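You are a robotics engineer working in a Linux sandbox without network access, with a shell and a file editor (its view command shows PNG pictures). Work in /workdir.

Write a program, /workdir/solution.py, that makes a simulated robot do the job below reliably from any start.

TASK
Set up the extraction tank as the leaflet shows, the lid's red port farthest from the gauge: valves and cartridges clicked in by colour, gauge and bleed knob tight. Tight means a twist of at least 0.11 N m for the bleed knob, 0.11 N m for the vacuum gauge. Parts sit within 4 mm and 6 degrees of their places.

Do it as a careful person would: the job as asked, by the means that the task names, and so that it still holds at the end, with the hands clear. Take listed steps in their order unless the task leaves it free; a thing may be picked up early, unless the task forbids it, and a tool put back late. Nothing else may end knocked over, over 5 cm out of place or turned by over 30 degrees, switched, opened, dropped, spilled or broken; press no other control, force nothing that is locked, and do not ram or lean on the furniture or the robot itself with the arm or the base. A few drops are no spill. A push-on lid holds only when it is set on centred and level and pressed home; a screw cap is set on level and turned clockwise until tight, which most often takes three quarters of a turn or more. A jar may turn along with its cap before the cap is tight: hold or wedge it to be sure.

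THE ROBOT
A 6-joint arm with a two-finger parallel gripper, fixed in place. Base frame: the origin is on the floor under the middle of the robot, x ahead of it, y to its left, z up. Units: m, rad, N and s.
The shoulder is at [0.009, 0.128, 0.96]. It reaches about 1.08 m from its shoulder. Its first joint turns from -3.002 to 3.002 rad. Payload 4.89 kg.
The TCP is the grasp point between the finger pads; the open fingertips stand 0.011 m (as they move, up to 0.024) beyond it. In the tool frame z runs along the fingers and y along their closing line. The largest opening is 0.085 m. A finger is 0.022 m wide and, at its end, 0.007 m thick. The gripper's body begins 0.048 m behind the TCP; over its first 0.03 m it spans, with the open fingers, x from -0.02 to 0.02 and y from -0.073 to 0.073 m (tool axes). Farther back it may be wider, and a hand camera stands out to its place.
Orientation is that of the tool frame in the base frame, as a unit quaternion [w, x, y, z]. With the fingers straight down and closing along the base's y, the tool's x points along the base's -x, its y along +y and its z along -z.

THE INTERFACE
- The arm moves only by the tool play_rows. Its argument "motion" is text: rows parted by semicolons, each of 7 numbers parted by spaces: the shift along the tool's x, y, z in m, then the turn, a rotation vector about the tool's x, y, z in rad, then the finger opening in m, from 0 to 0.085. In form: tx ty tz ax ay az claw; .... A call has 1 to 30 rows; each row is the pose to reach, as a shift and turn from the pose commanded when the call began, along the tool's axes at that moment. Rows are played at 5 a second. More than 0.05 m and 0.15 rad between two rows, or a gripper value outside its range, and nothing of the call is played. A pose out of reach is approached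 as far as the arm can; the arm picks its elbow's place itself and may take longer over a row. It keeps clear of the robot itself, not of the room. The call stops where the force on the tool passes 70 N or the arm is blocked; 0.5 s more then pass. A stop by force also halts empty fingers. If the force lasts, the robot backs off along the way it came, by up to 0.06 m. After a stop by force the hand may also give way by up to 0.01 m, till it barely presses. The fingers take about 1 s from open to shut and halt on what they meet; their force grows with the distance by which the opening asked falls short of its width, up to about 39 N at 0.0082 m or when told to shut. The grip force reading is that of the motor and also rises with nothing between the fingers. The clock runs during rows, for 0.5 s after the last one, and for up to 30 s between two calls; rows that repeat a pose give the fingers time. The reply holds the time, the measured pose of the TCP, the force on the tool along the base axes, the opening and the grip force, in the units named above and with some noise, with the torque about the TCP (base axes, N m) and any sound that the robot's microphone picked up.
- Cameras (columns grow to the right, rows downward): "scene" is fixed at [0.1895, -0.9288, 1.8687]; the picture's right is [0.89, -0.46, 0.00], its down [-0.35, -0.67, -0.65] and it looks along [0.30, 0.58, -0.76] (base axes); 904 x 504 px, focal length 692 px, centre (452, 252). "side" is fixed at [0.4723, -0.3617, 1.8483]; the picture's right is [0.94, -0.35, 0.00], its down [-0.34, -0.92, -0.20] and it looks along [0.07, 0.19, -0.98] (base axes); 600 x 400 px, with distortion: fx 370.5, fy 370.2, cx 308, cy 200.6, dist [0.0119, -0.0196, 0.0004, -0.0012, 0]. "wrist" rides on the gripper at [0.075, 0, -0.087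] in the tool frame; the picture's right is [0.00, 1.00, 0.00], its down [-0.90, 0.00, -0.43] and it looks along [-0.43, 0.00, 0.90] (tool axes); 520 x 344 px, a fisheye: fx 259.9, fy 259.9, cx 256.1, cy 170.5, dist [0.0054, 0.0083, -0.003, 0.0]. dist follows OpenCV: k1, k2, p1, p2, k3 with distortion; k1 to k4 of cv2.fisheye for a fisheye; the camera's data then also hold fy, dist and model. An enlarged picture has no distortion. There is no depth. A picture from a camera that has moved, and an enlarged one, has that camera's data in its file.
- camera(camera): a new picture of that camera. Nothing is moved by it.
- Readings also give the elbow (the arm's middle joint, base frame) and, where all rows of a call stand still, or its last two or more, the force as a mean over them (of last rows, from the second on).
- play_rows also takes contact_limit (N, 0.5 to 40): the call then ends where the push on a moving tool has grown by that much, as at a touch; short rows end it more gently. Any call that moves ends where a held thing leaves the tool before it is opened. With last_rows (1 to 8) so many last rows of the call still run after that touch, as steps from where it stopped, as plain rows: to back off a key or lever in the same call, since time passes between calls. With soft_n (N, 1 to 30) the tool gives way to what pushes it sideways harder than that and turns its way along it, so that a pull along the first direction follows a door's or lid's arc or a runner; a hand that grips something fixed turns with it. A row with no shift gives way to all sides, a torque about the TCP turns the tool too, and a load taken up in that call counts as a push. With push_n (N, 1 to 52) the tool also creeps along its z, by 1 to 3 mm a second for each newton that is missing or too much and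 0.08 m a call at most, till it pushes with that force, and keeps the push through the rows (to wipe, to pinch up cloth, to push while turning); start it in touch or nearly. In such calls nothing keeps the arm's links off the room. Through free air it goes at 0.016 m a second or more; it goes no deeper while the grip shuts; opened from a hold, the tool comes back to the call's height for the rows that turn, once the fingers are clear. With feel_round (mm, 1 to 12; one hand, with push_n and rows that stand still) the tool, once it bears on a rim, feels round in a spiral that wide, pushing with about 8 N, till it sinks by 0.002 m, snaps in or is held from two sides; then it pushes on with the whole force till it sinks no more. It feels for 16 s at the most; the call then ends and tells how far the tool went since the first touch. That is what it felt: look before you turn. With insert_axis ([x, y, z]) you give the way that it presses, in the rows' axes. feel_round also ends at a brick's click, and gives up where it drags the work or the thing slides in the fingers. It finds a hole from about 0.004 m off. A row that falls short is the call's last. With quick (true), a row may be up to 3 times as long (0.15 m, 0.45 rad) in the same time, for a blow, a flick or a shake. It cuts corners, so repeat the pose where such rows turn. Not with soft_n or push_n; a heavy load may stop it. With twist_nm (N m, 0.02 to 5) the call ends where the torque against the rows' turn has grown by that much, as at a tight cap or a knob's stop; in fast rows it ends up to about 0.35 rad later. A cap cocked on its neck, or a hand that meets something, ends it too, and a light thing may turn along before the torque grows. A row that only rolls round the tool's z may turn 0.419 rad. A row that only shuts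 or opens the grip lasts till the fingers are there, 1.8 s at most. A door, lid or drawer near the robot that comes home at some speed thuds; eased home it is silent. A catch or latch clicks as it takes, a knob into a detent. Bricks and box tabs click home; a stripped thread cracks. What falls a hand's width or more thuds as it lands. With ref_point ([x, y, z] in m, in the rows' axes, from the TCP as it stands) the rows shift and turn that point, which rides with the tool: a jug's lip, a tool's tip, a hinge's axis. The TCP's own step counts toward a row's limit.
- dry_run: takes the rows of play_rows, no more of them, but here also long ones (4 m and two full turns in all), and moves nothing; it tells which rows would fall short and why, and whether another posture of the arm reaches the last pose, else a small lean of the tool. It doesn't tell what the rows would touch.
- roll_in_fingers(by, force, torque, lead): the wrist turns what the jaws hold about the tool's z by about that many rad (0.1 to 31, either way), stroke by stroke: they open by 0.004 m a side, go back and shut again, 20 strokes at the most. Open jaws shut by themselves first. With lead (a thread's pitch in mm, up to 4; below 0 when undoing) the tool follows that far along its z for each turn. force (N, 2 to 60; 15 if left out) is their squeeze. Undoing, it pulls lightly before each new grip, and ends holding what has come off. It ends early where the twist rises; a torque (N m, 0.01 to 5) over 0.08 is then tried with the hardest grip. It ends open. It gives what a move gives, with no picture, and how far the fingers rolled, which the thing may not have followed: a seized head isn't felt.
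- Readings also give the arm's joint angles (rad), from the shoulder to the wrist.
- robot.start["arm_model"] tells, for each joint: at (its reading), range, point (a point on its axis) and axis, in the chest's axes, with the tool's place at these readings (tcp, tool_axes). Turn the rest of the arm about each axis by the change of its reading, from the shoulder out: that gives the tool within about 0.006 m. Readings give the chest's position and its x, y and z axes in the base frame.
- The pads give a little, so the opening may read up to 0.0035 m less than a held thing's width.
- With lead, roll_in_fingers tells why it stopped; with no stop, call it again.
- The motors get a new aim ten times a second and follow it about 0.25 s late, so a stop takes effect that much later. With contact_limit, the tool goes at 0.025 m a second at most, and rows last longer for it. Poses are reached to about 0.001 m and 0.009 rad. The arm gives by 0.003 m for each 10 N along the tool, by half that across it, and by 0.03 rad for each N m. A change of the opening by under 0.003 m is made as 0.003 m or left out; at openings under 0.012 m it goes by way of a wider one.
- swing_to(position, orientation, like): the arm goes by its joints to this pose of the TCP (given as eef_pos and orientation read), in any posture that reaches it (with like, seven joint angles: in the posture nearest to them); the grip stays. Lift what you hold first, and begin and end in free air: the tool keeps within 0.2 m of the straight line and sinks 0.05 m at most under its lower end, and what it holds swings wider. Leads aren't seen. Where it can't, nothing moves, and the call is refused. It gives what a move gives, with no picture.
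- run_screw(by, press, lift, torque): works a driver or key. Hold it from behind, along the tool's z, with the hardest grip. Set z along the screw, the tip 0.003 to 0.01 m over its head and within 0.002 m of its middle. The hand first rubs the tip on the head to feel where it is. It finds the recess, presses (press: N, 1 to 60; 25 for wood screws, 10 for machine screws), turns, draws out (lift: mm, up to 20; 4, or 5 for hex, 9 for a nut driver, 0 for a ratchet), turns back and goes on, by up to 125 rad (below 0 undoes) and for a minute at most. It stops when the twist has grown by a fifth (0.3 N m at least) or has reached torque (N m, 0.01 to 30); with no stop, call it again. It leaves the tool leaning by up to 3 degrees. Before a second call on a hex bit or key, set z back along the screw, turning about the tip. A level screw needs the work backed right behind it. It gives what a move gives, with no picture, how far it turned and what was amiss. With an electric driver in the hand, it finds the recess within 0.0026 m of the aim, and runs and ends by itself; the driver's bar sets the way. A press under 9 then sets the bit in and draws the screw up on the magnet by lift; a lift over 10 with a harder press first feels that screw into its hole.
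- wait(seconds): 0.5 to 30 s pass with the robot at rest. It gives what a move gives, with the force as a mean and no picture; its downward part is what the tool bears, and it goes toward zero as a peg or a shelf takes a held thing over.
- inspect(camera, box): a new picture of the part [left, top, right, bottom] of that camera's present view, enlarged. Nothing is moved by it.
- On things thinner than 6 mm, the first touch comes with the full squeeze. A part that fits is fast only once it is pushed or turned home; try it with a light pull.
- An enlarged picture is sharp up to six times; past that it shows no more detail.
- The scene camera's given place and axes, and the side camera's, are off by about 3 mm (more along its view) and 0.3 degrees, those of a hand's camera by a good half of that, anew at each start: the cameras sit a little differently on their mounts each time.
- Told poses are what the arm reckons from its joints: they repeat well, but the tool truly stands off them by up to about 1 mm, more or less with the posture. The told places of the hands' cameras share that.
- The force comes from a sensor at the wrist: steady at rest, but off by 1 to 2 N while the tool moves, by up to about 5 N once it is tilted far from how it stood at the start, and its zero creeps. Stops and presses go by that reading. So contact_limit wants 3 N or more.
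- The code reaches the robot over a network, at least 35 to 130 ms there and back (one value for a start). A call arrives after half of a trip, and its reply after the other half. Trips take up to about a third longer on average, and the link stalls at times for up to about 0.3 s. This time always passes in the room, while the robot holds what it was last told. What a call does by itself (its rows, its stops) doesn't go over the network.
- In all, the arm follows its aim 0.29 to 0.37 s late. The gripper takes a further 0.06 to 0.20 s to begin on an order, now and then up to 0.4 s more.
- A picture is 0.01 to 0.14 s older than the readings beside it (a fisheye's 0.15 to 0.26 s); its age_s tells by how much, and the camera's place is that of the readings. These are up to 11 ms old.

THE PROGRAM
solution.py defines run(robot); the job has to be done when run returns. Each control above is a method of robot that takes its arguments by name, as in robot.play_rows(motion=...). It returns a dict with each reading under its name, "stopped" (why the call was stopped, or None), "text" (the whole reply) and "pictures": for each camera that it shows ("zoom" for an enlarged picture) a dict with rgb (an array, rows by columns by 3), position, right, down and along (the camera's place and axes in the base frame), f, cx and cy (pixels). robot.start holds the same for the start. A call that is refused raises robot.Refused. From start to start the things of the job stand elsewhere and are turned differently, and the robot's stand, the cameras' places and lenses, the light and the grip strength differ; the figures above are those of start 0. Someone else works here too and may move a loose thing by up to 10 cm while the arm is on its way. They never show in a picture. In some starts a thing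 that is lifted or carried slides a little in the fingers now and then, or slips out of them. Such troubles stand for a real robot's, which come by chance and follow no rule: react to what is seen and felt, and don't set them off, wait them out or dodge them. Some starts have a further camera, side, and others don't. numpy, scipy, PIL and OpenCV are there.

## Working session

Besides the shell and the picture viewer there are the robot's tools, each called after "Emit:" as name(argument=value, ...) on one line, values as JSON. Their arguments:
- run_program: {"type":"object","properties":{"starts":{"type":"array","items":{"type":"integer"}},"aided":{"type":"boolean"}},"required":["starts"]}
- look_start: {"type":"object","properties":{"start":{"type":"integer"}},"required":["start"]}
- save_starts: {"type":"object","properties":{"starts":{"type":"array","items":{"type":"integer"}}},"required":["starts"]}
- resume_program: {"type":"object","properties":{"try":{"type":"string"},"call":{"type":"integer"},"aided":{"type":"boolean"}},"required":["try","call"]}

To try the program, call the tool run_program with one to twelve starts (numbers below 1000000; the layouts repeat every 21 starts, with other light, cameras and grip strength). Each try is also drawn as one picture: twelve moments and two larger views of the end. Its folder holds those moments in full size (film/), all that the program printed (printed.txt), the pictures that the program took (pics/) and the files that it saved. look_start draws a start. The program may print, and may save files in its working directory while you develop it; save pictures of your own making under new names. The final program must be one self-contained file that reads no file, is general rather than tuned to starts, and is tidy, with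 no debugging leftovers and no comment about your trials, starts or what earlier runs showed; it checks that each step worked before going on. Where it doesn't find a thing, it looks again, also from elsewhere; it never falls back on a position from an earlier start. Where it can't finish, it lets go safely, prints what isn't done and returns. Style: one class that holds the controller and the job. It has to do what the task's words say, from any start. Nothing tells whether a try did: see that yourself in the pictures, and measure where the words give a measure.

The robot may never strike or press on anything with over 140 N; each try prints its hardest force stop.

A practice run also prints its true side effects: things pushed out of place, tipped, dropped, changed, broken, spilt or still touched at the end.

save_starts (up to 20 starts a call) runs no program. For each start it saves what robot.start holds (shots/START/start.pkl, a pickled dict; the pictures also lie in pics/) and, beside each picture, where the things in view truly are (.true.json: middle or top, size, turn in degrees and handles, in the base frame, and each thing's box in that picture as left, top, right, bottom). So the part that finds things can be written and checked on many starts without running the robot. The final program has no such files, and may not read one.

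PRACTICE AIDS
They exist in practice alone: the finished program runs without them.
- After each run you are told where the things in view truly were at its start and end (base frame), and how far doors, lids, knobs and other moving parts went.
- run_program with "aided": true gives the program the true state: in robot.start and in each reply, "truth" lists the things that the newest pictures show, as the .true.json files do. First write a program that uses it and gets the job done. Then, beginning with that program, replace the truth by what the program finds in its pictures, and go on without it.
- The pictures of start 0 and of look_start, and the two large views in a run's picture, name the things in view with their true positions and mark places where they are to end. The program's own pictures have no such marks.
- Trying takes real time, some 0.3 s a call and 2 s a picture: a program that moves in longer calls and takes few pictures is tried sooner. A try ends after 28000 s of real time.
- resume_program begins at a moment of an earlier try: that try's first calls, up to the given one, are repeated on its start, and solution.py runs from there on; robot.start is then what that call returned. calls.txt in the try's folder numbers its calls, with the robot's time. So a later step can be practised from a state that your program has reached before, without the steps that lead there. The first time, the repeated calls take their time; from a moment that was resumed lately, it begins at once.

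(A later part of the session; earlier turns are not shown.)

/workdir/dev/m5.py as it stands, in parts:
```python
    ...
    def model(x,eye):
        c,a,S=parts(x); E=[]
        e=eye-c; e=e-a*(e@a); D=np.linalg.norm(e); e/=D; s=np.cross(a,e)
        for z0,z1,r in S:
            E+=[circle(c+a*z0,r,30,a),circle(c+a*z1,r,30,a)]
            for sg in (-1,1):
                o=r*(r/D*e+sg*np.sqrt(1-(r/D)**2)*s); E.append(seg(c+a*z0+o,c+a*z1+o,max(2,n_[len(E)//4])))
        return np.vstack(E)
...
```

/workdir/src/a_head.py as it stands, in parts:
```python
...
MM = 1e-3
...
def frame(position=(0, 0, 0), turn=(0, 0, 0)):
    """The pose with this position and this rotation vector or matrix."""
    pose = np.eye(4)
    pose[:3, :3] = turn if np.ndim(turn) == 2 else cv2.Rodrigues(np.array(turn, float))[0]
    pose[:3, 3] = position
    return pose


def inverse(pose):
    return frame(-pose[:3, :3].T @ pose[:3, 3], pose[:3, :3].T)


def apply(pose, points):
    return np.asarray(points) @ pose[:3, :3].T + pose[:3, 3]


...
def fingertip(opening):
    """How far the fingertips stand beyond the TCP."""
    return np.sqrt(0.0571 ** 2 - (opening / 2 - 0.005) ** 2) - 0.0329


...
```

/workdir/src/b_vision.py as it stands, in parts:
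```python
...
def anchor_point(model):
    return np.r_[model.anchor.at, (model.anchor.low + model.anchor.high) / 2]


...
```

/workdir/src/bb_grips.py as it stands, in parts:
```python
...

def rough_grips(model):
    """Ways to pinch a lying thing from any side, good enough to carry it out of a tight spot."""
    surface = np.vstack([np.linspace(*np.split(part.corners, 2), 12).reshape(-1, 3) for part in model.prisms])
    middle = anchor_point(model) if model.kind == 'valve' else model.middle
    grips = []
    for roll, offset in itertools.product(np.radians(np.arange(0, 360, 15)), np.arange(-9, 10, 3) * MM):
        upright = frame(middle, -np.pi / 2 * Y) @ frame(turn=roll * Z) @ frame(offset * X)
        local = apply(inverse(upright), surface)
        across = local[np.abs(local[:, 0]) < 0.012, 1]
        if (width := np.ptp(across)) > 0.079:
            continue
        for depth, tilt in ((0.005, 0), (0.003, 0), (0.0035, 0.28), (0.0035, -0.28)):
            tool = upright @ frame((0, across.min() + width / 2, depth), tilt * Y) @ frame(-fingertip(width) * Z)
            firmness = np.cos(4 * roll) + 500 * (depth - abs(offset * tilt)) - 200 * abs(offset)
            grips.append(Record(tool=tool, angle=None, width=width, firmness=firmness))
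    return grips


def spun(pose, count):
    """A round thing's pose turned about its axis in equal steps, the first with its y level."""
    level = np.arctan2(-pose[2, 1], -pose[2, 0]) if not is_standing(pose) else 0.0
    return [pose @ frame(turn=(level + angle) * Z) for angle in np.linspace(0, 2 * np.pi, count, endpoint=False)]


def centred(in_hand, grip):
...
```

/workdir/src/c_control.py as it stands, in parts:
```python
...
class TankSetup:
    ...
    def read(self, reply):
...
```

```bash
cd /workdir && cat dev/tl.sh; echo; dev/tl.sh 037_start85 55 80 'xxx' | cut -c1-230; echo ...; dev/tl.sh 037_start85 640 670 'xxx' | cut -c1-230; echo ...;  dev/tl.sh 037_start85 1054 1175 'xxx' | cut -c1-230
```

```text
#!/bin/bash
# tl.sh RUN from to : compact log lines between two call numbers
awk -v a=$2 -v b=$3 '{ if (match($0,/^\[[0-9]+\|([0-9]+)\]/)) { s=substr($0,RSTART,RLENGTH); sub(/^\[[0-9]+\|/,"",s); sub(/\]/,"",s); c=s+0 } if (c>=a && c<=b) print }' /workdir/runs/$1/log.txt | sed -E 's/ T \[[^]]*\]//; s/in row [0-9]+: the force on the tool changed by as much.*/touch/; s/  +/ /g; s/\[ /[/g; s/ \]/]/g; s/np.float64//g' | grep -Ev "${4:-^$}" | cut -c1-${W:-190}

[77|55] survey lid, vial holder, vacuum gauge, red cartridge, yellow cartridge, green cartridge, blue cartridge, vial 1, vial 2, vial 3, vial 4, bleed knob, red valve, yellow valve, green va
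== checkpoint 55 before bleed knob
[120|64] examine bleed knob at [821.6 -191. 761.1] tilt 0.0 q 0.47 | err [-0.4 -1. 0.1] tilt 0 (1)
[120|64] plan angle=0 firm=4.4 foot=15.1 rise=0.0 merit=11.2 open=39.6 bleed knob tcp [817.6 -299. 880.8] w 85.3 F [0.1 -0.2 0.3] 
[129|67] late bleed knob at [821.6 -191. 761.1] tilt 0.0 q 0.77 moved [-0. -0. -0.] [0. 0. 0.] | err [-0.4 -1. 0.1] tilt 0 (2)
[138|73] closed bleed knob tcp [821.4 -192. 787.5] w 22.1 F [-0.3 0.1 0.6] 
 call 75 play_rows: stopped in row 5: the held thing left the tool; the commanded pose is now the measured one
[143|75] TROUBLE the arm stopped in row 5: the held thing left the tool; the commanded pose is now the measured one tcp [819.8 -152.1 892.3] w 0.0 F [-0.3 -0.3 0.] in row 5: the held thing l
...
[1317|647] follow tank at [842.1 125.1 806.] tilt 0.0 q 0.98 moved [-0.2 -0.1 -0.] [0. 0. -0.] (50)
[1317|647] confirm vial holder at [841.7 146.3 789.] tilt 0.0 q 0.80 moved [-0.3 -0.7 0.4] [-0. 0. 180.] | err [-0.3 -0.7 -0.] tilt 0 (51)
[1317|647] confirm vial 3 at [841.8 177.9 786.8] tilt 0.7 q 0.42 moved [-0.1 0.4 0.8] [0.5 -0.4 -0.] | err [-0.2 -1.1 -0.2] tilt 0 (52)
== checkpoint 647 before lid
[1330|656] examine lid at [899.6 436.2 766.6] tilt 0.0 q 0.87 | err [-0.4 -1.8 -1.4] tilt 0 (53)
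[1330|656] plan angle=-15 firm=5.0 foot=3.6 rise=0.0 merit=11.0 open=33.6 lid tcp [928. 321.2 926.7] w 29.6 F [0. 1.5 -0.2] 
[1339|659] late lid at [899.6 436.2 766.6] tilt 0.0 q 0.55 moved [0. 0. -0.] [0. 0. 0.] | err [-0.4 -1.8 -1.4] tilt 0 (54)
[1348|665] closed lid tcp [892.5 441. 794.6] w 15.5 F [0. 1.6 -0.1] 
 call 667 play_rows: stopped in row 4: the held thing left the tool; the commanded pose is now the measured one
[1352|667] TROUBLE the arm stopped in row 4: the held thing left the tool; the commanded pose is now the measured one tcp [882.3 428.3 905.8] w 0.0 F [-0.4 2. -0.8] in row 4: the held thing 
...
[1978|1054] rough lifted blue cartridge tcp [746.1 -148. 793.3] w 66.8 F [0. 0.5 -0.5] 
[1985|1057] in hand blue cartridge at [691. 148.3 772.9] tilt 90.0 q 0.41 moved [-0. 0. -0.] [0. 0. 0.] | err [-0. 0.3 0.9] tilt 90 (82)
[1988|1059] lowered 0.4 blue cartridge tcp [698.5 141.9 769.9] w 66.8 F [-0.2 0.2 0.8] touch
[2003|1071] examine blue cartridge at [690.8 147.6 756.6] tilt 87.8 q 0.85 | err [-0.2 -1.4 -0.4] tilt 88 (83)
[2003|1071] plan angle=45 firm=5.0 foot=41.7 rise=0.0 merit=8.1 open=33.7 blue cartridge tcp [734.1 48.1 912.6] w 77.3 F [-0.3 -0.4 0.3] 
[2015|1074] late blue cartridge at [690.8 147.6 756.7] tilt 87.7 q 0.90 moved [0.1 0. 0.] [-0. 0. -0.] | err [-0.2 -1.4 -0.3] tilt 88 (84)
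[2021|1077] closed blue cartridge tcp [691.1 118.8 774.5] w 15.1 F [-0.6 0.8 2.2] 
[2031|1081] in hand blue cartridge at [842.4 73. 906.6] tilt 0.5 q 0.33 moved [-0.1 -0.7 -0.5] [-0.1 0.4 -0.] | err [-0.6 -1. 0.6] tilt 1 (85)
[2038|1087] lowered 6.5 blue cartridge tcp [827.3 78.4 919.2] w 15.1 F [-0.3 4.6 0.] touch
[2042|1090] bear 6 h 6.7 dF [-0.2 -0.2 3.8] blue cartridge tcp [827.3 78.3 919.5] w 15.1 F [-0.5 4.1 2.5] 
[2044|1092] bear 9 h 6.3 dF [-1.7 0.5 5.] blue cartridge tcp [827.7 78.1 919.1] w 15.1 F [-2. 4.8 3.8] 
[2048|1095] bear 9 h 6.2 dF [-0.8 0. 5.4] blue cartridge tcp [827.5 78.2 919.] w 15.1 F [-1.1 4.3 4.2] 
[2050|1097] bear 12 h 6.0 dF [-2.2 0.6 7.2] blue cartridge tcp [827.7 78.1 918.8] w 15.1 F [-2.4 4.9 6.] 
[2053|1100] bear 15 h 5.5 dF [-2.4 0.5 9.] blue cartridge tcp [827.7 78.2 918.3] w 15.1 F [-2.7 4.8 7.8] 
[2057|1103] bear 19 h 4.3 dF [-1.2 -0. 10.2] blue cartridge tcp [827.5 78.3 917.] w 15.1 F [-1.4 4.2 9.] 
[2059|1105] bear 23 h 3.6 dF [-3.3 0.6 15.1] blue cartridge tcp [827.4 78. 916.3] w 15.1 F [-3.6 4.9 13.8] 
 call 1106 play_rows: heard: snap
[2062|1107] bear 27 h -0.7 dF [-2.1 -1.1 12.2] blue cartridge tcp [828.4 78.5 912.] w 15.1 F [-2.3 3.2 11.] 
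[2062|1107] stuck -0.7 blue cartridge tcp [828.4 78.5 912.] w 15.1 F [-2.3 3.2 11.] 
[2079|1117] press touch -1.1 blue cartridge tcp [842.8 73.7 942.9] w 0.0 F [-0.4 0.3 0.9] touch
[2081|1118] press 2 -1.5 blue cartridge tcp [843.5 73. 942.5] w 0.0 F [-0.4 0.2 2.1] 
[2091|1125] follow lid at [843. 145.5 841.1] tilt 0.0 q 0.94 moved [-0.1 0.1 0.] [0. 0. 0.] | err [0. -1.5 -0.9] tilt 0 (86)
== checkpoint 1125 before green cartridge
[2103|1134] examine green cartridge at [670.6 -34.2 756.7] tilt 87.6 q 0.81 | err [-0.4 -1.2 -0.3] tilt 88 (87)
[2103|1134] plan angle=38 firm=4.3 foot=43.9 rise=0.0 merit=7.0 open=27.7 green cartridge tcp [681. -142.8 971.5] w 0.0 F [0. -0.4 0.] 
[2118|1138] late green cartridge at [671.1 -33.5 756.8] tilt 87.6 q 0.84 moved [-0.1 -0.9 0.2] [0.1 -0.1 -0.] | err [0.1 -0.5 -0.2] tilt 88 (88)
[2126|1144] closed green cartridge tcp [648.3 -11.1 775.7] w 15.1 F [-0.5 3.7 -0.8] 
 call 1146 play_rows: heard: thud / stopped in row 12: the held thing left the tool; the commanded pose is now the measured one
[2132|1146] TROUBLE the arm stopped in row 12: the held thing left the tool; the commanded pose is now the measured one tcp [700.7 25.5 994.9] w 0.0 F [-0.2 3.2 -1.4] in row 12: the held thi
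[2145|1154] follow lid at [843. 145.7 841.] tilt 0.0 q 0.94 moved [0. 0.1 -0.] [-0. 0. -0.1] | err [0. -1.3 -1.] tilt 0 (89)
== checkpoint 1154 before red cartridge
[2157|1163] examine red cartridge at [618.6 -128.6 756.8] tilt 87.6 q 0.85 | err [-0.4 -0.6 -0.2] tilt 88 (90)
[2157|1163] restage upright=False angle=None red cartridge tcp [608.9 -237.6 970.5] w 12.8 F [0. -0. 0.3] 
ROUGH red cartridge axis in tool [-0. 1. 0.] middle [-6. -0. 9.4] width 74.0 open 85.0 firm 2.3 merit 8.7 at mat [-223. -278. 8.]
[2170|1166] late red cartridge at [618.8 -128.9 757.] tilt 87.6 q 0.92 moved [-0.2 -0.2 -0.2] [-0.3 0. -0.] | err [-0.2 -0.9 0.] tilt 88 (91)
[2179|1172] closed red cartridge tcp [612.9 -129. 767.1] w 73.9 F [-0.1 0.5 0.6] 
[2182|1173] rough lifted red cartridge tcp [613. -129. 791.5] w 73.9 F [0. 0.3 -0.6] 
```

```bash
cd /workdir && dev/tl.sh 037_start101 830 1010 'xxx' | cut -c1-230; echo ...; dev/tl.sh 037_start98 670 870 'xxx' | cut -c1-230
```

```text
[1557|832] closed blue valve tcp [756.3 150.2 774.4] w 37.3 F [-0.2 0. 0.2] 
[1560|833] rough lifted blue valve tcp [756.2 150.6 799.5] w 37.3 F [-0.7 0. -0.6] 
[1566|836] in hand blue valve at [692.5 -100.9 770.9] tilt 90.4 q 0.07 moved [-0. -0. -0.] [0. 0. 0.] | err [16.5 -2.9 0.9] tilt 116 (71)
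[1572|842] lowered 6.2 blue valve tcp [698.1 -103.3 780.7] w 15.7 F [-0.7 1.1 -0.6] touch
[1587|854] examine blue valve at [673.5 -89.1 757.6] tilt 93.6 q 0.87 | err [0.5 -1.1 0.6] tilt 94 (72)
[1587|854] restage upright=False angle=1.3089969389957472 blue valve tcp [694.4 -210. 911.8] w 47.5 F [-0.5 0.8 -0.2] 
[1596|857] late blue valve at [673.6 -89.2 757.7] tilt 93.5 q 0.91 moved [-0.1 -0.1 0.1] [0.3 -0.1 -0.] | err [0.6 -1.2 0.7] tilt 94 (73)
[1604|863] closed blue valve tcp [687.1 -93.4 775.5] w 16.7 F [-0.5 0.5 0.2] 
[1612|867] in hand blue valve at [667.4 -226.2 771.7] tilt 89.8 q 0.65 moved [0.9 -0.6 0.2] [0. -0.3 0.] | err [0.4 -1.2 0.7] tilt 87 (74)
[1617|872] lowered -0.8 blue valve tcp [678.4 -231.2 775.9] w 16.7 F [-0.7 0. 0.3] touch
[1632|884] examine blue valve at [668. -224.5 757.7] tilt 93.0 q 0.90 | err [-0. -0.5 0.7] tilt 94 (75)
[1632|884] plan angle=45 firm=5.0 foot=13.5 rise=8.0 merit=8.2 open=34.7 blue valve tcp [646.9 -332.7 912.5] w 26.8 F [-0.2 0.6 -0.3] 
[1640|887] late blue valve at [668.2 -224.6 757.6] tilt 93.1 q 0.93 moved [0.1 0. 0.2] [0.2 0.1 -0.] | err [0.2 -0.6 0.6] tilt 94 (76)
[1648|893] closed blue valve tcp [686.7 -235.2 774.6] w 16.4 F [-1. -1.7 0.1] 
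 call 895 play_rows: stopped in row 4: the held thing left the tool; the commanded pose is now the measured one
[1652|895] TROUBLE the arm stopped in row 4: the held thing left the tool; the commanded pose is now the measured one tcp [687.5 -234.6 912.] w 0.0 F [-1. -1.4 0.1] in row 4: the held thing 
[1662|903] follow lid at [841.8 -101.4 841.] tilt 0.0 q 0.94 moved [0. -0.1 -0.1] [0. 0. 0.] | err [-0.2 -0.4 -1.] tilt 0 (77)
== checkpoint 903 before yellow valve
[1674|912] examine yellow valve at [722.9 253.4 757.5] tilt 90.5 q 0.89 | err [-0.1 -0.6 1.5] tilt 90 (78)
[1674|912] plan angle=-53 firm=4.1 foot=15.6 rise=5.9 merit=2.2 open=28.7 yellow valve tcp [780.3 160.8 911.8] w 12.8 F [-0.4 0.2 0.2] 
[1687|916] late yellow valve at [722.8 254. 757.1] tilt 90.6 q 0.91 moved [0.3 0.6 0.2] [-0.1 0.1 -0.] | err [-0.2 0. 1.1] tilt 90 (79)
[1692|919] closed yellow valve tcp [737.9 271.5 774.5] w 16.7 F [-0.2 0.1 0.5] 
[1702|923] in hand yellow valve at [843.4 -69.9 872.1] tilt 0.5 q 0.78 moved [-0.7 0.1 0.1] [-0.1 -0.2 -0.] | err [0.4 0.1 0.1] tilt 0 (80)
[1709|929] lowered 13.1 yellow valve tcp [848.3 -48.8 870.5] w 16.7 F [-0.5 0.7 2.3] touch
[1712|932] bear 6 h 13.0 dF [-0.3 -0.8 2.2] yellow valve tcp [848.5 -48.9 870.5] w 16.7 F [-0.3 0. 3.3] 
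[1714|934] bear 9 h 12.4 dF [0. 2.3 5.5] yellow valve tcp [848.4 -49.3 869.9] w 16.7 F [0.1 3.1 6.6] 
[1718|937] bear 9 h 12.5 dF [-0. 2.1 5.5] yellow valve tcp [848.4 -49.3 869.9] w 16.7 F [0. 3. 6.7] 
[1720|939] bear 12 h 11.8 dF [0.5 0.8 8.1] yellow valve tcp [848.3 -49.1 869.2] w 16.7 F [0.5 1.7 9.3] 
[1723|942] bear 15 h 11.6 dF [0.4 0.8 8.8] yellow valve tcp [848.2 -49.1 869.] w 16.7 F [0.4 1.7 9.9] 
[1726|945] bear 19 h 6.9 dF [1.8 0.6 3.1] yellow valve tcp [847.9 -49.2 864.3] w 16.7 F [1.8 1.5 4.2] 
[1729|947] bear 23 h 5.5 dF [-3.4 1.8 9.] yellow valve tcp [848.1 -48.9 862.9] w 16.7 F [-3.4 2.7 10.1] 
[1729|947] stuck 5.5 yellow valve tcp [848.1 -48.9 862.9] w 16.7 F [-3.4 2.7 10.1] 
[1741|954] press touch 5.4 yellow valve tcp [842.5 -69.8 884.5] w 0.0 F [-0.6 1. 0.8] touch
[1743|955] press 2 4.6 yellow valve tcp [842. -69.8 883.7] w 0.0 F [-0.9 -0.2 13.] 
[1745|956] press 5 4.1 yellow valve tcp [842. -69.7 883.2] w 0.0 F [-1.4 -0.3 16.8] 
[1746|957] press 8 3.3 yellow valve tcp [842.2 -69.5 882.4] w 0.0 F [-2.6 -0.2 22.] 
 call 958 play_rows: heard: snap
[1748|958] press 11 -1.0 yellow valve tcp [842. -69.5 878.1] w 0.0 F [-2.6 -0.5 18.6] heard: snap
[1758|965] follow lid at [841.9 -101.7 841.] tilt 0.0 q 0.93 moved [0. -0.3 -0.1] [0. 0. 0.1] | err [-0.1 -0.7 -1.] tilt 0 (81)
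== checkpoint 965 before blue valve
[1802|1001] survey blue valve tcp [821.5 -467.2 1006.] w 0.0 F [-0.3 0.8 0.7] 
[1816|1010] examine blue valve at [686.7 -220.8 757.9] tilt 93.1 q 0.91 | err [-0.3 -0.8 0.9] tilt 94 (82)
[1816|1010] plan angle=45 firm=5.0 foot=13.5 rise=8.0 merit=8.1 open=34.7 blue valve tcp [668.6 -328.2 912.9] w 0.0 F [-0.4 0.1 -0.2] 
...
[1254|677] examine red valve at [863.6 -120.2 758.1] tilt 94.4 q 0.81 | err [-0.4 -0.2 1.1] tilt 94 (57)
[1254|677] restage upright=False angle=None red valve tcp [870.3 -229.6 912.5] w 0.0 F [-1.2 1.6 0.3] 
ROUGH red valve axis in tool [-0.71 -0.71 0.] middle [4.1 4. 18.4] width 29.3 open 47.3 firm 0.9 merit 7.3 at mat [-146. 226. 9.]
[1266|680] late red valve at [863.6 -120.2 758.1] tilt 94.3 q 0.84 moved [-0.1 0. 0.] [0.1 -0.1 -0.] | err [-0.4 -0.2 1.1] tilt 94 (58)
[1274|686] closed red valve tcp [863.3 -126.6 776.] w 21.5 F [-1.1 1. 0.5] 
[1277|687] rough lifted red valve tcp [862.9 -127. 800.7] w 21.5 F [-0.6 0.8 0.1] 
 call 688 play_rows: stopped in row 21: the held thing left the tool; the commanded pose is now the measured one
[1282|688] TROUBLE the arm stopped in row 21: the held thing left the tool; the commanded pose is now the measured one tcp [698.5 -281.1 789.] w 0.0 F [-0.8 1. 0.] in row 21: the held thing 
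[1293|696] follow lid at [808.1 -383.7 841.6] tilt 0.0 q 0.90 moved [0.1 0.1 0.3] [0. 0. 0.1] | err [-0.9 0.3 -0.4] tilt 0 (59)
== checkpoint 696 before green valve
[1304|705] examine green valve at [826.2 -249.8 757.6] tilt 93.6 q 0.84 | err [-0.8 0.2 0.6] tilt 94 (60)
[1304|705] restage upright=False angle=-2.6179938779914944 green valve tcp [814.8 -360.9 913.] w 12.8 F [-0.7 1. 0.3] 
[1318|709] late green valve at [825.5 -249.7 757.4] tilt 93.5 q 0.96 moved [0.2 0.2 -0.6] [-0.1 -0.1 0.] | err [-1.5 0.3 0.4] tilt 94 (61)
[1326|714] closed green valve tcp [814.1 -252.1 772.7] w 16.8 F [-0.2 1.4 -0.3] 
[1341|719] in hand green valve at [700.7 -277.5 772.7] tilt 90.6 q 0.47 moved [0.2 0.1 0.7] [-0.1 -0.5 0.] | err [0.7 0.5 0.7] tilt 90 (62)
[1347|725] lowered 8.8 green valve tcp [710.3 -267.8 780.3] w 16.8 F [-0.6 0.5 -1.] touch
[1364|737] examine green valve at [699.9 -279.7 761.] tilt 104.6 q 0.84 | err [-0.1 0.3 1.] tilt 105 (63)
[1364|737] plan angle=45 firm=4.8 foot=15.5 rise=6.0 merit=5.4 open=34.7 green valve tcp [674.9 -384.5 912.5] w 26.4 F [-0.7 1.4 -0.2] 
[1374|740] late green valve at [699.1 -279.8 760.8] tilt 104.7 q 0.93 moved [-0. 0.4 0.7] [0.1 -0.1 -0.] | err [-0.9 0.2 0.8] tilt 105 (64)
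[1383|746] closed green valve tcp [679.7 -296.7 771.] w 15.9 F [-0.8 1.3 -0.3] 
[1394|751] in hand green valve at [784.7 -406.6 872.6] tilt 1.0 q 0.38 moved [-0.3 0.2 0.1] [0. -0.8 -0.] | err [-2.3 -0.6 0.6] tilt 4 (65)
[1399|756] lowered 19.8 green valve tcp [769.8 -411.1 879.4] w 15.9 F [-0.6 0.9 1.1] touch
[1403|759] bear 6 h 19.7 dF [-1. 0.2 3.2] green valve tcp [770.2 -410.1 879.4] w 15.9 F [-1.8 1.7 2.9] 
[1405|761] bear 9 h 19.7 dF [-2.9 1.2 6.9] green valve tcp [770.1 -410.2 879.3] w 15.9 F [-3.7 2.7 6.6] 
 call 762 play_rows: the tool went since the first touch: [-0.0042, 0.0012, -0.0074] / stopped in row 8: it sank and bears again, or is held from two sides; the commanded pose is now the mea
[1416|765] bear 9 h 12.6 dF [-1.8 0.6 5.1] green valve tcp [766. -409.4 872.1] w 15.9 F [-2.6 2.1 4.9] 
[1418|767] bear 12 h 12.4 dF [-2.1 0.9 6.6] green valve tcp [766.1 -409.6 871.9] w 15.9 F [-3. 2.5 6.3] 
[1421|770] bear 15 h 8.5 dF [-1.2 0.4 3.1] green valve tcp [766.7 -409.5 868.1] w 15.9 F [-2. 1.9 2.9] 
[1424|773] bear 19 h 6.8 dF [-0.4 0.6 6.1] green valve tcp [766.4 -409.7 866.3] w 15.9 F [-1.3 2.1 5.9] 
[1427|775] bear 23 h 6.8 dF [-0.8 -0.3 13.] green valve tcp [766.3 -409.6 866.2] w 15.9 F [-1.6 1.2 12.7] 
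[1429|777] bear 27 h 6.7 dF [-4. 1. 18.5] green valve tcp [766.3 -409.6 866.1] w 15.9 F [-4.9 2.6 18.2] 
[1429|777] stuck 6.7 green valve tcp [766.3 -409.6 866.1] w 15.9 F [-4.9 2.6 18.2] 
[1442|785] press touch 4.9 green valve tcp [786. -406.4 884.2] w 0.0 F [-0.9 1.1 0.4] touch
[1444|786] press 2 4.4 green valve tcp [785.7 -406.6 883.7] w 0.0 F [0.7 0.8 11.2] 
[1446|787] press 5 3.9 green valve tcp [785.7 -406.7 883.2] w 0.0 F [0.2 1.4 14.9] 
[1448|788] press 8 3.2 green valve tcp [785.7 -406.6 882.5] w 0.0 F [0.1 1.2 18.5] 
 call 789 play_rows: heard: snap
[1450|789] press 11 -1.4 green valve tcp [785.8 -406.6 877.9] w 0.0 F [1.8 0.6 16.8] heard: snap
[1460|796] follow lid at [807. -382.5 841.5] tilt 0.0 q 0.89 moved [-1.6 0.1 0.2] [0. 0. 0.] | err [-0. 0.5 -0.5] tilt 0 (66)
== checkpoint 796 before red valve
[1503|832] survey red valve tcp [974.1 -101.4 1003.1] w 0.0 F [-1.3 1.2 -0.5] 
[1517|841] examine red valve at [712.7 -290.1 757.9] tilt 89.9 q 0.80 | err [-0.3 -0.1 1.9] tilt 90 (67)
[1517|841] restage upright=False angle=1.5707963267948966 red valve tcp [687.1 -397.5 912.5] w 0.0 F [-1.1 1.5 0.2] 
[1526|844] late red valve at [712.7 -289.8 757.6] tilt 89.9 q 0.91 moved [0.2 0.2 -0.3] [-0.1 -0. 0.] | err [-0.3 0.2 1.6] tilt 90 (68)
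[1535|850] closed red valve tcp [721.5 -300.8 774.7] w 16.5 F [-1.5 1. 0.2] 
[1544|854] in hand red valve at [740.8 -229.2 771.9] tilt 89.7 q 0.85 moved [0.3 0.2 0.9] [-0. -0.2 0.] | err [-0.2 -0.2 0.9] tilt 90 (69)
[1550|859] lowered -0.4 red valve tcp [752.4 -228.1 774.3] w 16.5 F [-1.1 1.1 0.4] touch
```

```bash
cd /workdir && cat dev/xdrop.py; for r in runs/030_start* runs/032_start*; do echo "== $r: $(tail -n 3 $r/printed.txt | tr '\n' ' ' | cut -c1-160)"; grep -E "DROP|inject" $r/log.txt | cut -c1-150; done; cat dev/t_dry.py
```

```text
_travel = TankSetup.travel
_rng = [None]; _drops = {}
def _drop_travel(self, target):
    if _rng[0] is None:
        _rng[0] = r = np.random.default_rng(int(abs(self.mat[0, 3] * 1e7)) % 100003)
        c = list(LID_PORTS)
        names = ['lid', f'vial {r.integers(1, 5)}', f'{r.choice(c)} valve', f'{r.choice(c)} cartridge', str(r.choice(['bleed knob', 'vacuum gauge']))]
        if r.random() < 0.6: names.append('vial holder')
        _drops.update({n: r.uniform(0.1, 1.0) for n in names}); log('DROPS', _drops)
    if not (self.held and self.held.thing.name in _drops): return _travel(self, target)
    share = _drops.pop(self.held.thing.name)
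    play, got = self.play, []
    self.play = lambda poses: got.extend(poses)
    _travel(self, target); del self.play
    k = max(1, int(share * len(got))); rows = got[:k + 2]
    w = min(self.width + 0.005, 0.085)
    self.play(rows + [rows[-1]] * 3, [0.0] * (k - 1) + [w] * (len(rows) - k + 4))
    self.set_opening(0.0)
    log(f'INJECT {self.held.thing.name} share {share:.2f} at mat', (apply(inverse(self.mat), rows[min(k, len(rows) - 1)][:3, 3]) * 1e3).round(), 'w', self.width)
    raise Trouble('injected drop')
TankSetup.travel = _drop_travel
def _give_up(self, thing):
    if thing.troubles >= 4:
        log('GAVE UP', thing.name, [t for t in self.truth if t['name'] == _tname(thing.name)][:0])
        if thing.model.kind in ('holder', 'lid'): raise SystemExit
        thing.done = True
        if thing.model.kind == 'valve': self.things[thing.name.replace('valve', 'cartridge')].done = True
        return
    return _new_attempt(self, thing)
TankSetup.do_step = _give_up
_look = TankSetup.look_at_cartridges
TankSetup.look_at_cartridges = lambda self: None if any(t.troubles >= 4 for t in self.things.values()) else _look(self)
== runs/030_start*: 
== runs/032_start42: The tank is set up. 
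DROPS {'lid': 0.4837295989465994, 'vial 2': 0.3043033024900576, 'green valve': 0.6469735685764815, 'yellow cartridge': 0.36954253947350835, 'vacuum ga
[433|183] TROUBLE injected drop  tcp [ 809.9 -279.   876.2] w 0.0 F [1.3 0.1 1.3] T [0.0, 0.22, -0.01]  
[749|326] TROUBLE injected drop  tcp [750.  -83.1 929.6] w 0.0 F [ 0.9 -0.   0.3] T [0.01, 0.13, -0.01]  
[1078|536] TROUBLE injected drop  tcp [ 677.1 -342.4  914.2] w 0.0 F [0.2 0.4 0.3] T [-0.13, 0.04, 0.01]  
[1365|703] TROUBLE injected drop  tcp [783.9 -78.7 897.6] w 0.0 F [ 0.8 -0.1 -0.6] T [-0.05, 0.12, 0.01]  
[1947|1060] TROUBLE injected drop  tcp [ 763.  -160.1  926.1] w 0.0 F [-0.8  1.4  0.1] T [-0.26, -0.1, -0.15]  
[2534|1442] TROUBLE injected drop  tcp [ 651.  -287.4  967.3] w 0.0 F [ 0.   0.5 -0.2] T [-0.12, -0.02, 0.01]  
== runs/032_start44: The tank is set up. 
DROPS {'lid': 0.4401626608967998, 'vial 4': 0.5979847014864643, 'yellow valve': 0.3506304306013923, 'blue cartridge': 0.7852966237262201, 'vacuum gaug
[430|188] TROUBLE injected drop  tcp [ 809.5 -179.2  896.9] w 0.0 F [-0.4  0.  -1. ] T [0.0, -0.04, 0.02]  
[958|469] TROUBLE injected drop  tcp [ 792.8 -123.3  900.9] w 0.0 F [ 0.4  0.1 -1. ] T [0.02, 0.07, 0.0]  
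[1182|591] TROUBLE injected drop  tcp [785.8  19.6 903.6] w 0.0 F [-0.   0.  -0.7] T [0.01, 0.0, 0.02]  
[1352|690] TROUBLE injected drop  tcp [728.3 146.2 933.4] w 0.0 F [-0.4  0.6 -1.2] T [-0.08, -0.03, 0.01]  
[2136|1211] TROUBLE injected drop  tcp [652.5 -50.8 831.5] w 0.0 F [-0.5  1.1 -0.1] T [-0.16, -0.04, 0.01]  
== runs/032_start47: The tank is set up. 
DROPS {'lid': 0.7705780127555293, 'vial 3': 0.8381903934526911, 'red valve': 0.2504587139604613, 'blue cartridge': 0.9521043905569032, 'vacuum gauge':
[428|184] TROUBLE injected drop  tcp [859.3 -79.7 907.5] w 0.0 F [-0.5 -0.6  0.1] T [0.13, -0.1, 0.0]  
[844|383] TROUBLE injected drop  tcp [770.1 142.5 929.9] w 0.0 F [-0.1  0.1 -0.2] T [0.01, 0.0, 0.01]  
[1070|520] TROUBLE injected drop  tcp [842.4  83.3 852.4] w 0.0 F [ 0.1 -0.4  0.2] T [0.06, -0.04, 0.04]  
[1316|669] TROUBLE injected drop  tcp [841.5  50.8 885.3] w 0.0 F [-0.5 -0.2  2.2] T [0.02, 0.0, 0.0]  
[1670|884] TROUBLE injected drop  tcp [701.3 119.  913.4] w 0.0 F [ 0.1 -0.2  0.1] T [0.02, -0.01, 0.03]  
[3187|1825] TROUBLE injected drop  tcp [691.   50.9 783.7] w 0.0 F [-0.5 -0.9  0.9] T [0.09, -0.14, 0.03]  
== runs/032_start48: The tank is set up. 
DROPS {'lid': 0.9787321945402437, 'vial 2': 0.28226296101402193, 'blue valve': 0.48683157184117076, 'blue cartridge': 0.8488449518309712, 'bleed knob'
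[139|76] TROUBLE injected drop  tcp [765.6  69.2 882.5] w 0.0 F [ 0.1 -0.4  1. ] T [0.04, 0.0, 0.0]  
[854|388] TROUBLE injected drop  tcp [792.1 198.  916.7] w 0.0 F [0.1 0.3 1.1] T [-0.05, -0.03, 0.01]  
[1084|525] TROUBLE injected drop  tcp [745.4  69.8 914.4] w 0.0 F [ 0.4 -0.6  1.3] T [0.08, 0.01, 0.01]  
[1753|891] TROUBLE injected drop  tcp [758.1 233.1 933.4] w 0.0 F [0.6 0.4 1. ] T [-0.09, 0.05, 0.0]  
[2572|1390] TROUBLE injected drop  tcp [777.3 121.7 930.6] w 0.0 F [0.7 2.7 1.2] T [-0.33, 0.11, -0.26]  
== runs/032_start54: The tank is set up. 
DROPS {'lid': 0.2667988758064058, 'vial 4': 0.8818824517231351, 'yellow valve': 0.2398174923988653, 'green cartridge': 0.698075817515661, 'bleed knob'
[141|76] TROUBLE injected drop  tcp [ 484.5 -666.8  890.9] w 0.0 F [-0.4 -0.6  0.2] T [0.01, -0.07, 0.01]  
[916|417] TROUBLE injected drop  tcp [ 560.4 -381.1  928.9] w 0.0 F [ 0.3 -0.2  0.1] T [-0.02, 0.02, 0.0]  
[1202|573] TROUBLE injected drop  tcp [ 646.4 -543.9  854.8] w 0.0 F [ 0.2 -0.4 -0.1] T [0.01, 0.04, 0.02]  
[1509|759] TROUBLE injected drop  tcp [ 710.2 -457.   905.1] w 0.0 F [ 0.9 -0.4 -0.4] T [0.04, 0.12, 0.0]  
[2112|1125] TROUBLE injected drop  tcp [ 750.7 -320.3  916.5] w 0.0 F [ 0.6  0.5 -0.4] T [-0.07, 0.13, -0.05]  
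[2488|1354] TROUBLE injected drop  tcp [ 560.1 -613.3 1003.7] w 0.0 F [-0.2 -0.3 -1. ] T [-0.04, -0.14, 0.1]  
== runs/032_start57: The tank is set up. 
DROPS {'lid': 0.2866719323268656, 'vial 2': 0.47293418440679047, 'green valve': 0.7467506885583387, 'green cartridge': 0.48745872460465245, 'vacuum ga
[443|191] TROUBLE injected drop  tcp [858.7 -81.9 866.4] w 0.0 F [ 0.6 -0.1  0. ] T [0.02, 0.07, -0.01]  
[1599|809] TROUBLE injected drop  tcp [830.6 -21.6 913.6] w 0.0 F [-0.4  0.4  0.5] T [-0.05, -0.09, 0.01]  
[1917|1009] TROUBLE injected drop  tcp [826.5 190.8 902. ] w 0.0 F [-0.4  1.1  0.7] T [-0.18, -0.04, 0.01]  
[2406|1334] TROUBLE injected drop  tcp [692.8  96.7 832.9] w 0.0 F [0.4 1.  1.1] T [-0.15, 0.06, -0.01]  heard: thud
== runs/032_start59: The tank is set up. 
DROPS {'lid': 0.12441324206010983, 'vial 2': 0.20412578802262585, 'yellow valve': 0.9094404716392798, 'blue cartridge': 0.9051401457865176, 'bleed kno
[142|76] TROUBLE injected drop  tcp [ 812.5 -451.4  892.1] w 0.0 F [0.4 0.3 0.2] T [-0.06, 0.02, 0.02]  
[1113|526] TROUBLE injected drop  tcp [ 762.3 -179.6  915. ] w 0.0 F [-0.9 -0.9 -0.7] T [0.14, -0.14, 0.02]  
[1638|810] TROUBLE injected drop  tcp [819.8 114.7 899.3] w 0.0 F [-1.1 -0.2 -0.3] T [0.0, -0.19, -0.01]  
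[2265|1182] TROUBLE injected drop  tcp [686.2 -98.6 787.8] w 0.0 F [-1.3 -0.4  0.8] T [0.03, -0.16, 0.0]  
[2813|1512] TROUBLE injected drop  tcp [701.3 -37.7 796.6] w 0.0 F [-1.2 -0.2  1.3] T [0.0, -0.2, 0.03]  
== runs/032_start61: The tank is set up. 
DROPS {'lid': 0.49079384064386455, 'vial 1': 0.15685815107429046, 'yellow valve': 0.967789772603034, 'yellow cartridge': 0.862379314107989, 'vacuum ga
[431|186] TROUBLE injected drop  tcp [810.4  68.7 896.7] w 0.0 F [ 0.   0.3 -0. ] T [-0.04, 0.0, 0.01]  
[896|408] TROUBLE injected drop  tcp [642.8 152.4 930.4] w 0.0 F [-0.3  0.1  0.4] T [-0.03, -0.02, 0.0]  
[1230|615] TROUBLE injected drop  tcp [ 617.8 -134.1  922.1] w 0.0 F [-0.1 -0.2  0.3] T [-0.03, 0.0, 0.0]  
[1424|719] TROUBLE injected drop  tcp [785.6 269.  897. ] w 0.0 F [0.2 0.2 0.3] T [-0.05, 0.02, -0.01]  
[1698|884] TROUBLE injected drop  tcp [644.8 199.3 788.4] w 0.0 F [-0.1  0.5  1.4] T [-0.06, -0.04, 0.0]  
[2542|1401] TROUBLE injected drop  tcp [775.1 230.7 947.6] w 0.0 F [1.  0.9 1.7] T [-0.13, 0.29, -0.05]  heard: thud, thud
"""planning-only runs with one thing thrown somewhere: t_dry.py seed count [kinds]"""
exec(open('/workdir/dev/pv.py').read())
class Done(Exception): pass
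def take(s,plan): s.held=plan; plan.thing.pose=None; s.trace.append(f"{plan.thing.name[:9]}@{'rough' if plan.grip.angle is None else round(np.degrees(plan.grip.angle))}")
def set_down(s,goal): s.held.thing.pose=goal; s.held=None; s.trace[-1]+='>'+('up' if is_standing(goal) else 'lie')
def lower(s,*a): raise Done
TankSetup.take,TankSetup.set_down,TankSetup.lower=take,set_down,lower
TankSetup.locate=lambda s,t:None; TankSetup.examine=lambda s,t:True
runs={}
for r in sorted(glob.glob('/workdir/runs/02[6-9]_start*')):
    if glob.glob(r+'/cp*.state'): runs[r.split('start')[1]]=os.path.basename(r)
def surface(m): return np.vstack([np.linspace(*np.split(p.corners,2),8).reshape(-1,3) for p in m.prisms])
def trial(seed,kinds):
    rng=np.random.default_rng(seed)
    job=cpjob(list(runs.values())[rng.integers(len(runs))],70); job.trace=[]
    if any(t.pose is None for t in job.things.values()): return
    order=job.undone(); kind=kinds[rng.integers(len(kinds))]; c=[t for t in order if t.model.kind==kind]; th=c[rng.integers(len(c))]
    for t in order[:order.index(th) if False else [x is th for x in order].index(True)]: t.pose=job.seat_of(t); t.placed=t.done=True
    m=th.model; S=surface(m); old=apply(inverse(job.mat),apply(th.pose,m.middle))
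    obst=[(MAT.prisms[1:],job.mat)]+[(mm.prisms,p) for mm,p in job.others(th)]
    how='up' if m.flat else rng.choice(['lie','lie','lie','up','down'] if kind in('knob','gauge','vial') else ['lie']*5+['down'])
    while True:
        xy=old[:2]+rng.uniform(0.02,0.1)*unit(rng.normal(size=2))
        turn=frame(turn=rng.uniform(0,6.28)*Z)@frame(turn={'lie':np.pi/2,'up':0,'down':np.pi}[how]*Y)@frame(-m.middle)
        P=apply(turn,S)+np.r_[xy,0]
        if P[:,0].min()<-0.262 or P[:,0].max()>0.11: continue
        z=0 if (outline_distance(MAT.anchor,P)<0).any() else -0.008
        pose=job.mat@frame(np.r_[xy,z-P[:,2].min()])@turn; W=apply(pose,S)
        gap=min(prism_distance(p,apply(inverse(o),W)).min() for ps,o in obst for p in ps)
        tl=apply(inverse(job.tank.pose),W)
        if gap>0.002 and not ((abs(tl[:,0])<0.04)&(abs(tl[:,1])<0.1)).any(): break
    th.pose=pose; t0=time.time()
    place=job.start_thread if kind in('knob','gauge') else job.plug_in if kind in('valve','cartridge') else job.set_in
    try: place(th)
    except Done: res='ok'
    except Trouble as e: res='FAIL '+str(e)
    if res!='ok' or len(job.trace)>3 or '-v' in sys.argv: print(seed,th.name,how,(xy*1e3).round(),'gap',round(gap*1e3),' '.join(job.trace),res,round(time.time()-t0),flush=True)
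    return job,th,res
if __name__=='__main__':
    kinds=sys.argv[3].split(',') if len(sys.argv)>3 and sys.argv[3]!='-v' else list(ORDER); n=0; t0=time.time()
    for seed in range(int(sys.argv[1]),int(sys.argv[1])+int(sys.argv[2])):
        r=trial(seed,kinds); n+=bool(r and r[2]=='ok')
    print('ok',n,'time',round(time.time()-t0))tail: cannot open 'runs/030_start*/printed.txt' for reading: No such file or directory
grep: runs/030_start*/log.txt: No such file or directory
```

```bash
cd /workdir && grep -l "left the tool" runs/0[2-3]*/log.txt | while read f; do n=$(grep -c "TROUBLE the arm stopped.*left the tool" $f); echo "$f $n"; done | grep -v "runs/030\|runs/032" ; ls runs | grep -c "^02[6-9]"; ls runs/034_start101 | head; sed -n 1,6p runs/034_start101/calls.txt
```

```text
runs/023_start0/log.txt 1
runs/026_start12/log.txt 1
runs/027_start12/log.txt 0
runs/028_start7/log.txt 1
runs/029_start40/log.txt 1
runs/037_start101/log.txt 1
runs/037_start85/log.txt 3
runs/037_start98/log.txt 1
42
calls.txt
film
film.png
pics
printed.txt
solution.py
1 0.1 s camera
2 3.9 s play_rows
3 5.0 s wait
4 5.1 s inspect
5 7.7 s play_rows
6 8.8 s wait
```

```bash
cd /workdir && for r in runs/032_start*; do echo "== $r"; grep -E "^INJECT|GAVE UP|not found" $r/log.txt | cut -c1-90 | uniq -c; done
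```

```text
== runs/032_start42
      1 INJECT vacuum gauge share 0.72 at mat [  18. -130.  138.] w 0.0
      1 INJECT vial holder share 0.59 at mat [-63. 100. 182.] w 0.0
      1 INJECT vial 2 share 0.30 at mat [-137. -226.  167.] w 0.0
      1 INJECT lid share 0.48 at mat [-11. 107. 150.] w 0.0
      1 INJECT green valve share 0.65 at mat [-40.   2. 180.] w 0.0
      1 INJECT yellow cartridge share 0.37 at mat [-134. -174.  221.] w 0.0
== runs/032_start44
      1 INJECT vacuum gauge share 0.54 at mat [  18. -130.  159.] w 0.0
      1 INJECT vial 4 share 0.60 at mat [  0. -74. 163.] w 0.0
      1 GAVE UP vial 4 []
      1 INJECT lid share 0.44 at mat [-10. 106. 156.] w 0.0
      1 INJECT yellow valve share 0.35 at mat [-74. 222. 184.] w 0.0
      1 INJECT blue cartridge share 0.79 at mat [-140.   -1.   93.] w 0.0
== runs/032_start47
      1 INJECT vacuum gauge share 0.43 at mat [   5. -156.  159.] w 0.0
      1 INJECT vial holder share 0.47 at mat [-95. 123. 182.] w 0.0
      1 INJECT vial 3 share 0.84 at mat [  1.  32. 115.] w 0.0
      1 INJECT lid share 0.77 at mat [  1.   1. 143.] w 0.0
      1 INJECT red valve share 0.25 at mat [-137.   87.  165.] w 0.0
      1 [2237|1239] TROUBLE the green valve was not found  tcp [ 797.8 -419.3 1009.7] w 0.0 F [ 0.
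      1 [2480|1390] TROUBLE the green valve was not found  tcp [ 814.6  470.3 1004.7] w 0.0 F [ 0.
      1 [2729|1541] TROUBLE the green valve was not found  tcp [ 801.7 -409.1 1009.2] w 0.0 F [-0.
      1 [2966|1692] TROUBLE the green valve was not found  tcp [ 818.9  463.6 1007.5] w 0.0 F [-0.
      1 GAVE UP green valve []
      1 INJECT blue cartridge share 0.95 at mat [-150.    1.   34.] w 0.0
== runs/032_start48
      1 INJECT bleed knob share 0.57 at mat [ -26. -131.  145.] w 0.0
      1 INJECT vial holder share 0.83 at mat [  0.  -1. 176.] w 0.0
      1 INJECT vial 2 share 0.28 at mat [ -55. -149.  166.] w 0.0
      1 INJECT blue valve share 0.49 at mat [-45.  68. 184.] w 0.0
      1 INJECT blue cartridge share 0.85 at mat [-14. -78. 193.] w 0.0
== runs/032_start54
      1 INJECT bleed knob share 0.50 at mat [ -28. -168.  144.] w 0.0
      1 INJECT vial holder share 0.17 at mat [-206.  147.  181.] w 0.0
      1 INJECT vial 4 share 0.88 at mat [ -0.  72. 115.] w 0.0
      1 INJECT lid share 0.27 at mat [-21. 214. 156.] w 0.0
      1 INJECT yellow valve share 0.24 at mat [-94. 330. 166.] w 0.0
      1 INJECT green cartridge share 0.70 at mat [-17. -46. 256.] w 0.0
      1 GAVE UP green cartridge []
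== runs/032_start57
      1 INJECT vacuum gauge share 0.87 at mat [  17. -131.  118.] w 0.0
      1 [709|343] TROUBLE the vacuum gauge was not found  tcp [ 803.6  413.3 1008.6] w 12.9 F [ 0.
      1 [1006|494] TROUBLE the vacuum gauge was not found  tcp [ 828.3 -356.8 1009.6] w 12.9 F [0.
      1 [1303|645] TROUBLE the vacuum gauge was not found  tcp [ 811.5  429.1 1009.7] w 12.9 F [ 0
      1 GAVE UP vacuum gauge []
      1 INJECT vial 2 share 0.47 at mat [ -21. -110.  166.] w 0.0
      1 INJECT lid share 0.29 at mat [-18. 178. 153.] w 0.0
      1 INJECT green valve share 0.75 at mat [-148.   48.   96.] w 0.0
      1 [2666|1486] TROUBLE the green valve was not found  tcp [ 801.7 -413.3 1009.2] w 12.9 F [-0
      1 [2953|1637] TROUBLE the green valve was not found  tcp [ 814.5  472.1 1004.8] w 12.9 F [-0
      1 [3232|1788] TROUBLE the green valve was not found  tcp [ 797.4 -421.4 1008.8] w 12.9 F [-1
      1 GAVE UP green valve []
      1 [3794|2133] TROUBLE the yellow cartridge was not found  tcp [ 843.  -327.5 1008.3] w 0.0 F
      1 [4074|2284] TROUBLE the yellow cartridge was not found  tcp [ 791.   391.2 1010. ] w 0.0 F
      1 [4331|2435] TROUBLE the yellow cartridge was not found  tcp [ 843.5 -328.1 1010. ] w 0.0 F
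      1 GAVE UP yellow cartridge []
== runs/032_start59
      1 INJECT bleed knob share 0.17 at mat [ -29. -388.  144.] w 0.0
      1 INJECT vial 2 share 0.20 at mat [ -99. -108.  167.] w 0.0
      1 INJECT lid share 0.12 at mat [-25. 250. 151.] w 0.0
      1 INJECT yellow valve share 0.91 at mat [-155.    2.   52.] w 0.0
      1 INJECT blue cartridge share 0.91 at mat [-140.   62.   61.] w 0.0
== runs/032_start61
      1 INJECT vacuum gauge share 0.53 at mat [  18. -130.  159.] w 0.0
      1 INJECT vial holder share 0.23 at mat [-187.  -58.  183.] w 0.0
      1 INJECT vial 1 share 0.16 at mat [-195. -366.  175.] w 0.0
      1 INJECT lid share 0.49 at mat [-10. 106. 150.] w 0.0
      1 INJECT yellow valve share 0.97 at mat [-150.    1.   41.] w 0.0
      1 INJECT yellow cartridge share 0.86 at mat [-16.  32. 209.] w 0.0
      1 [2895|1654] TROUBLE the yellow cartridge was not found  tcp [ 746.8  540.8 1009. ] w 0.0 F
      1 [3092|1805] TROUBLE the yellow cartridge was not found  tcp [ 788.2 -189.7 1008.2] w 0.0 F
      1 [3291|1956] TROUBLE the yellow cartridge was not found  tcp [ 741.7  543.7 1006.4] w 0.0 F
      1 GAVE UP yellow cartridge []
```

```bash
cd /workdir && cp -r src dev/src_before_rough && python3 - <<'EOF'
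p='src/bb_grips.py'
s=open(p).read()
a=s.index('def rough_grips'); b=s.index('def spun')
new='''def rough_grips(model):
    """Ways to pinch a lying thing from any side, good enough to carry it out of a tight spot.

    A pinch counts less where it is skewed or touches near the pads' edges, as it may squeeze the thing out.
    """
    surface = np.vstack([np.linspace(*np.split(part.corners, 2), 12).reshape(-1, 3) for part in model.prisms])
    middle = anchor_point(model) if model.kind == 'valve' else model.middle
    skews = np.array([0, 4, -4, 8, -8, 15, -15, 30, -30, 45])
    grips = []
    for side, skew, offset in itertools.product((0, 90, 180, 270), skews, np.arange(-10, 11, 2) * MM):
        upright = frame(middle, -np.pi / 2 * Y) @ frame(turn=np.radians(side + skew) * Z) @ frame(offset * X)
        local = apply(inverse(upright), surface)
        sideways, across = local[np.abs(local[:, 0]) < 0.012, :2].T
        if (width := np.ptp(across)) > 0.079:
            continue
        off_centre = max(abs(sideways[np.abs(across - end) < 0.1 * MM].mean()) for end in (across.min(), across.max()))
        flaw = min((skew / 9) ** 2, 3 + abs(skew) / 15) + 2 * (off_centre / 0.009) ** 3 + 50 * abs(offset)
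        for depth, tilt in ((0.005, 0), (0.003, 0), (0.0035, 0.28), (0.0035, -0.28)):
            tool = upright @ frame((0, across.min() + width / 2, depth), tilt * Y) @ frame(-fingertip(width) * Z)
            grips.append(Record(tool=tool, angle=None, width=width, firmness=500 * (depth - abs(offset * tilt)) - flaw))
    return grips


'''
open(p,'w').write(s[:a]+new+s[b:])
EOF
cat dev/pv.py | head -60
```

```text
"""views from a run's pics/ folder; job from a checkpoint"""
exec(open('/workdir/dev/nv.py').read())
import json,time,os,resource
def log(*a): pass
TankSetup.note=lambda *a,**k: None
class R:
    def __init__(s,i): s.start=pickle.load(open(f'/workdir/shots/{i%21 if not os.path.exists(f"/workdir/shots/{i}") else i}/start.pkl','rb'))
def cpjob(run,call=None):
    i=int(run.split('start')[1]); job=TankSetup(R(i))
    cps=sorted(glob.glob(f'/workdir/runs/{run}/cp*.state'))
    if call is not None: cps=[c for c in cps if int(c[-10:-6])<=call]
    if cps:
        state=pickle.load(open(cps[-1],'rb'))
        for n,d in state.pop('_things').items(): vars(job.things[n]).update(d)
        state.pop('_calls'); job.__dict__.update(state)
    return job
def pload(job,run,a,b,width=0.085,dist=0.36):
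    vs=[]
    for f in sorted(glob.glob(f'/workdir/runs/{run}/pics/*_zoom.json'),key=lambda f:int(os.path.basename(f).split('_')[0])):
        if a<=int(os.path.basename(f).split('_')[0])<=b:
            p=json.load(open(f)); p['rgb']=cv2.imread(f[:-4]+'png')[...,::-1].copy()
            v=make_view(p,dist,job.gains); v.camera=v.told@job.correction; v.tool=v.told@inverse(job.mount)
            for corners in finger_boxes(width):
                fill_hull(v.clear,project(v,apply(v.tool,list(itertools.product(*corners.T)))),0)
            v.inner=cv2.erode(v.clear,np.ones((9,9),np.uint8),borderValue=0); v.unclaimed=v.clear.copy(); vs.append(v)
    return vs
def truth(i): return json.load(open(f'/workdir/shots/{i%21}/pics/000_scene.true.json'))['things']
def tname(n):
    if n.startswith('vial ') and n!='vial holder': return 'collecting vial'
    return {'lid':'tank lid'}.get(n,n.replace(' valve',' flow valve'))
def rss(): return resource.getrusage(0).ru_maxrss//1024
def calibrate(job,run):
    vs=pload(job,run,2,55)[:12]; job.gains=balance(vs)
    return vs
```

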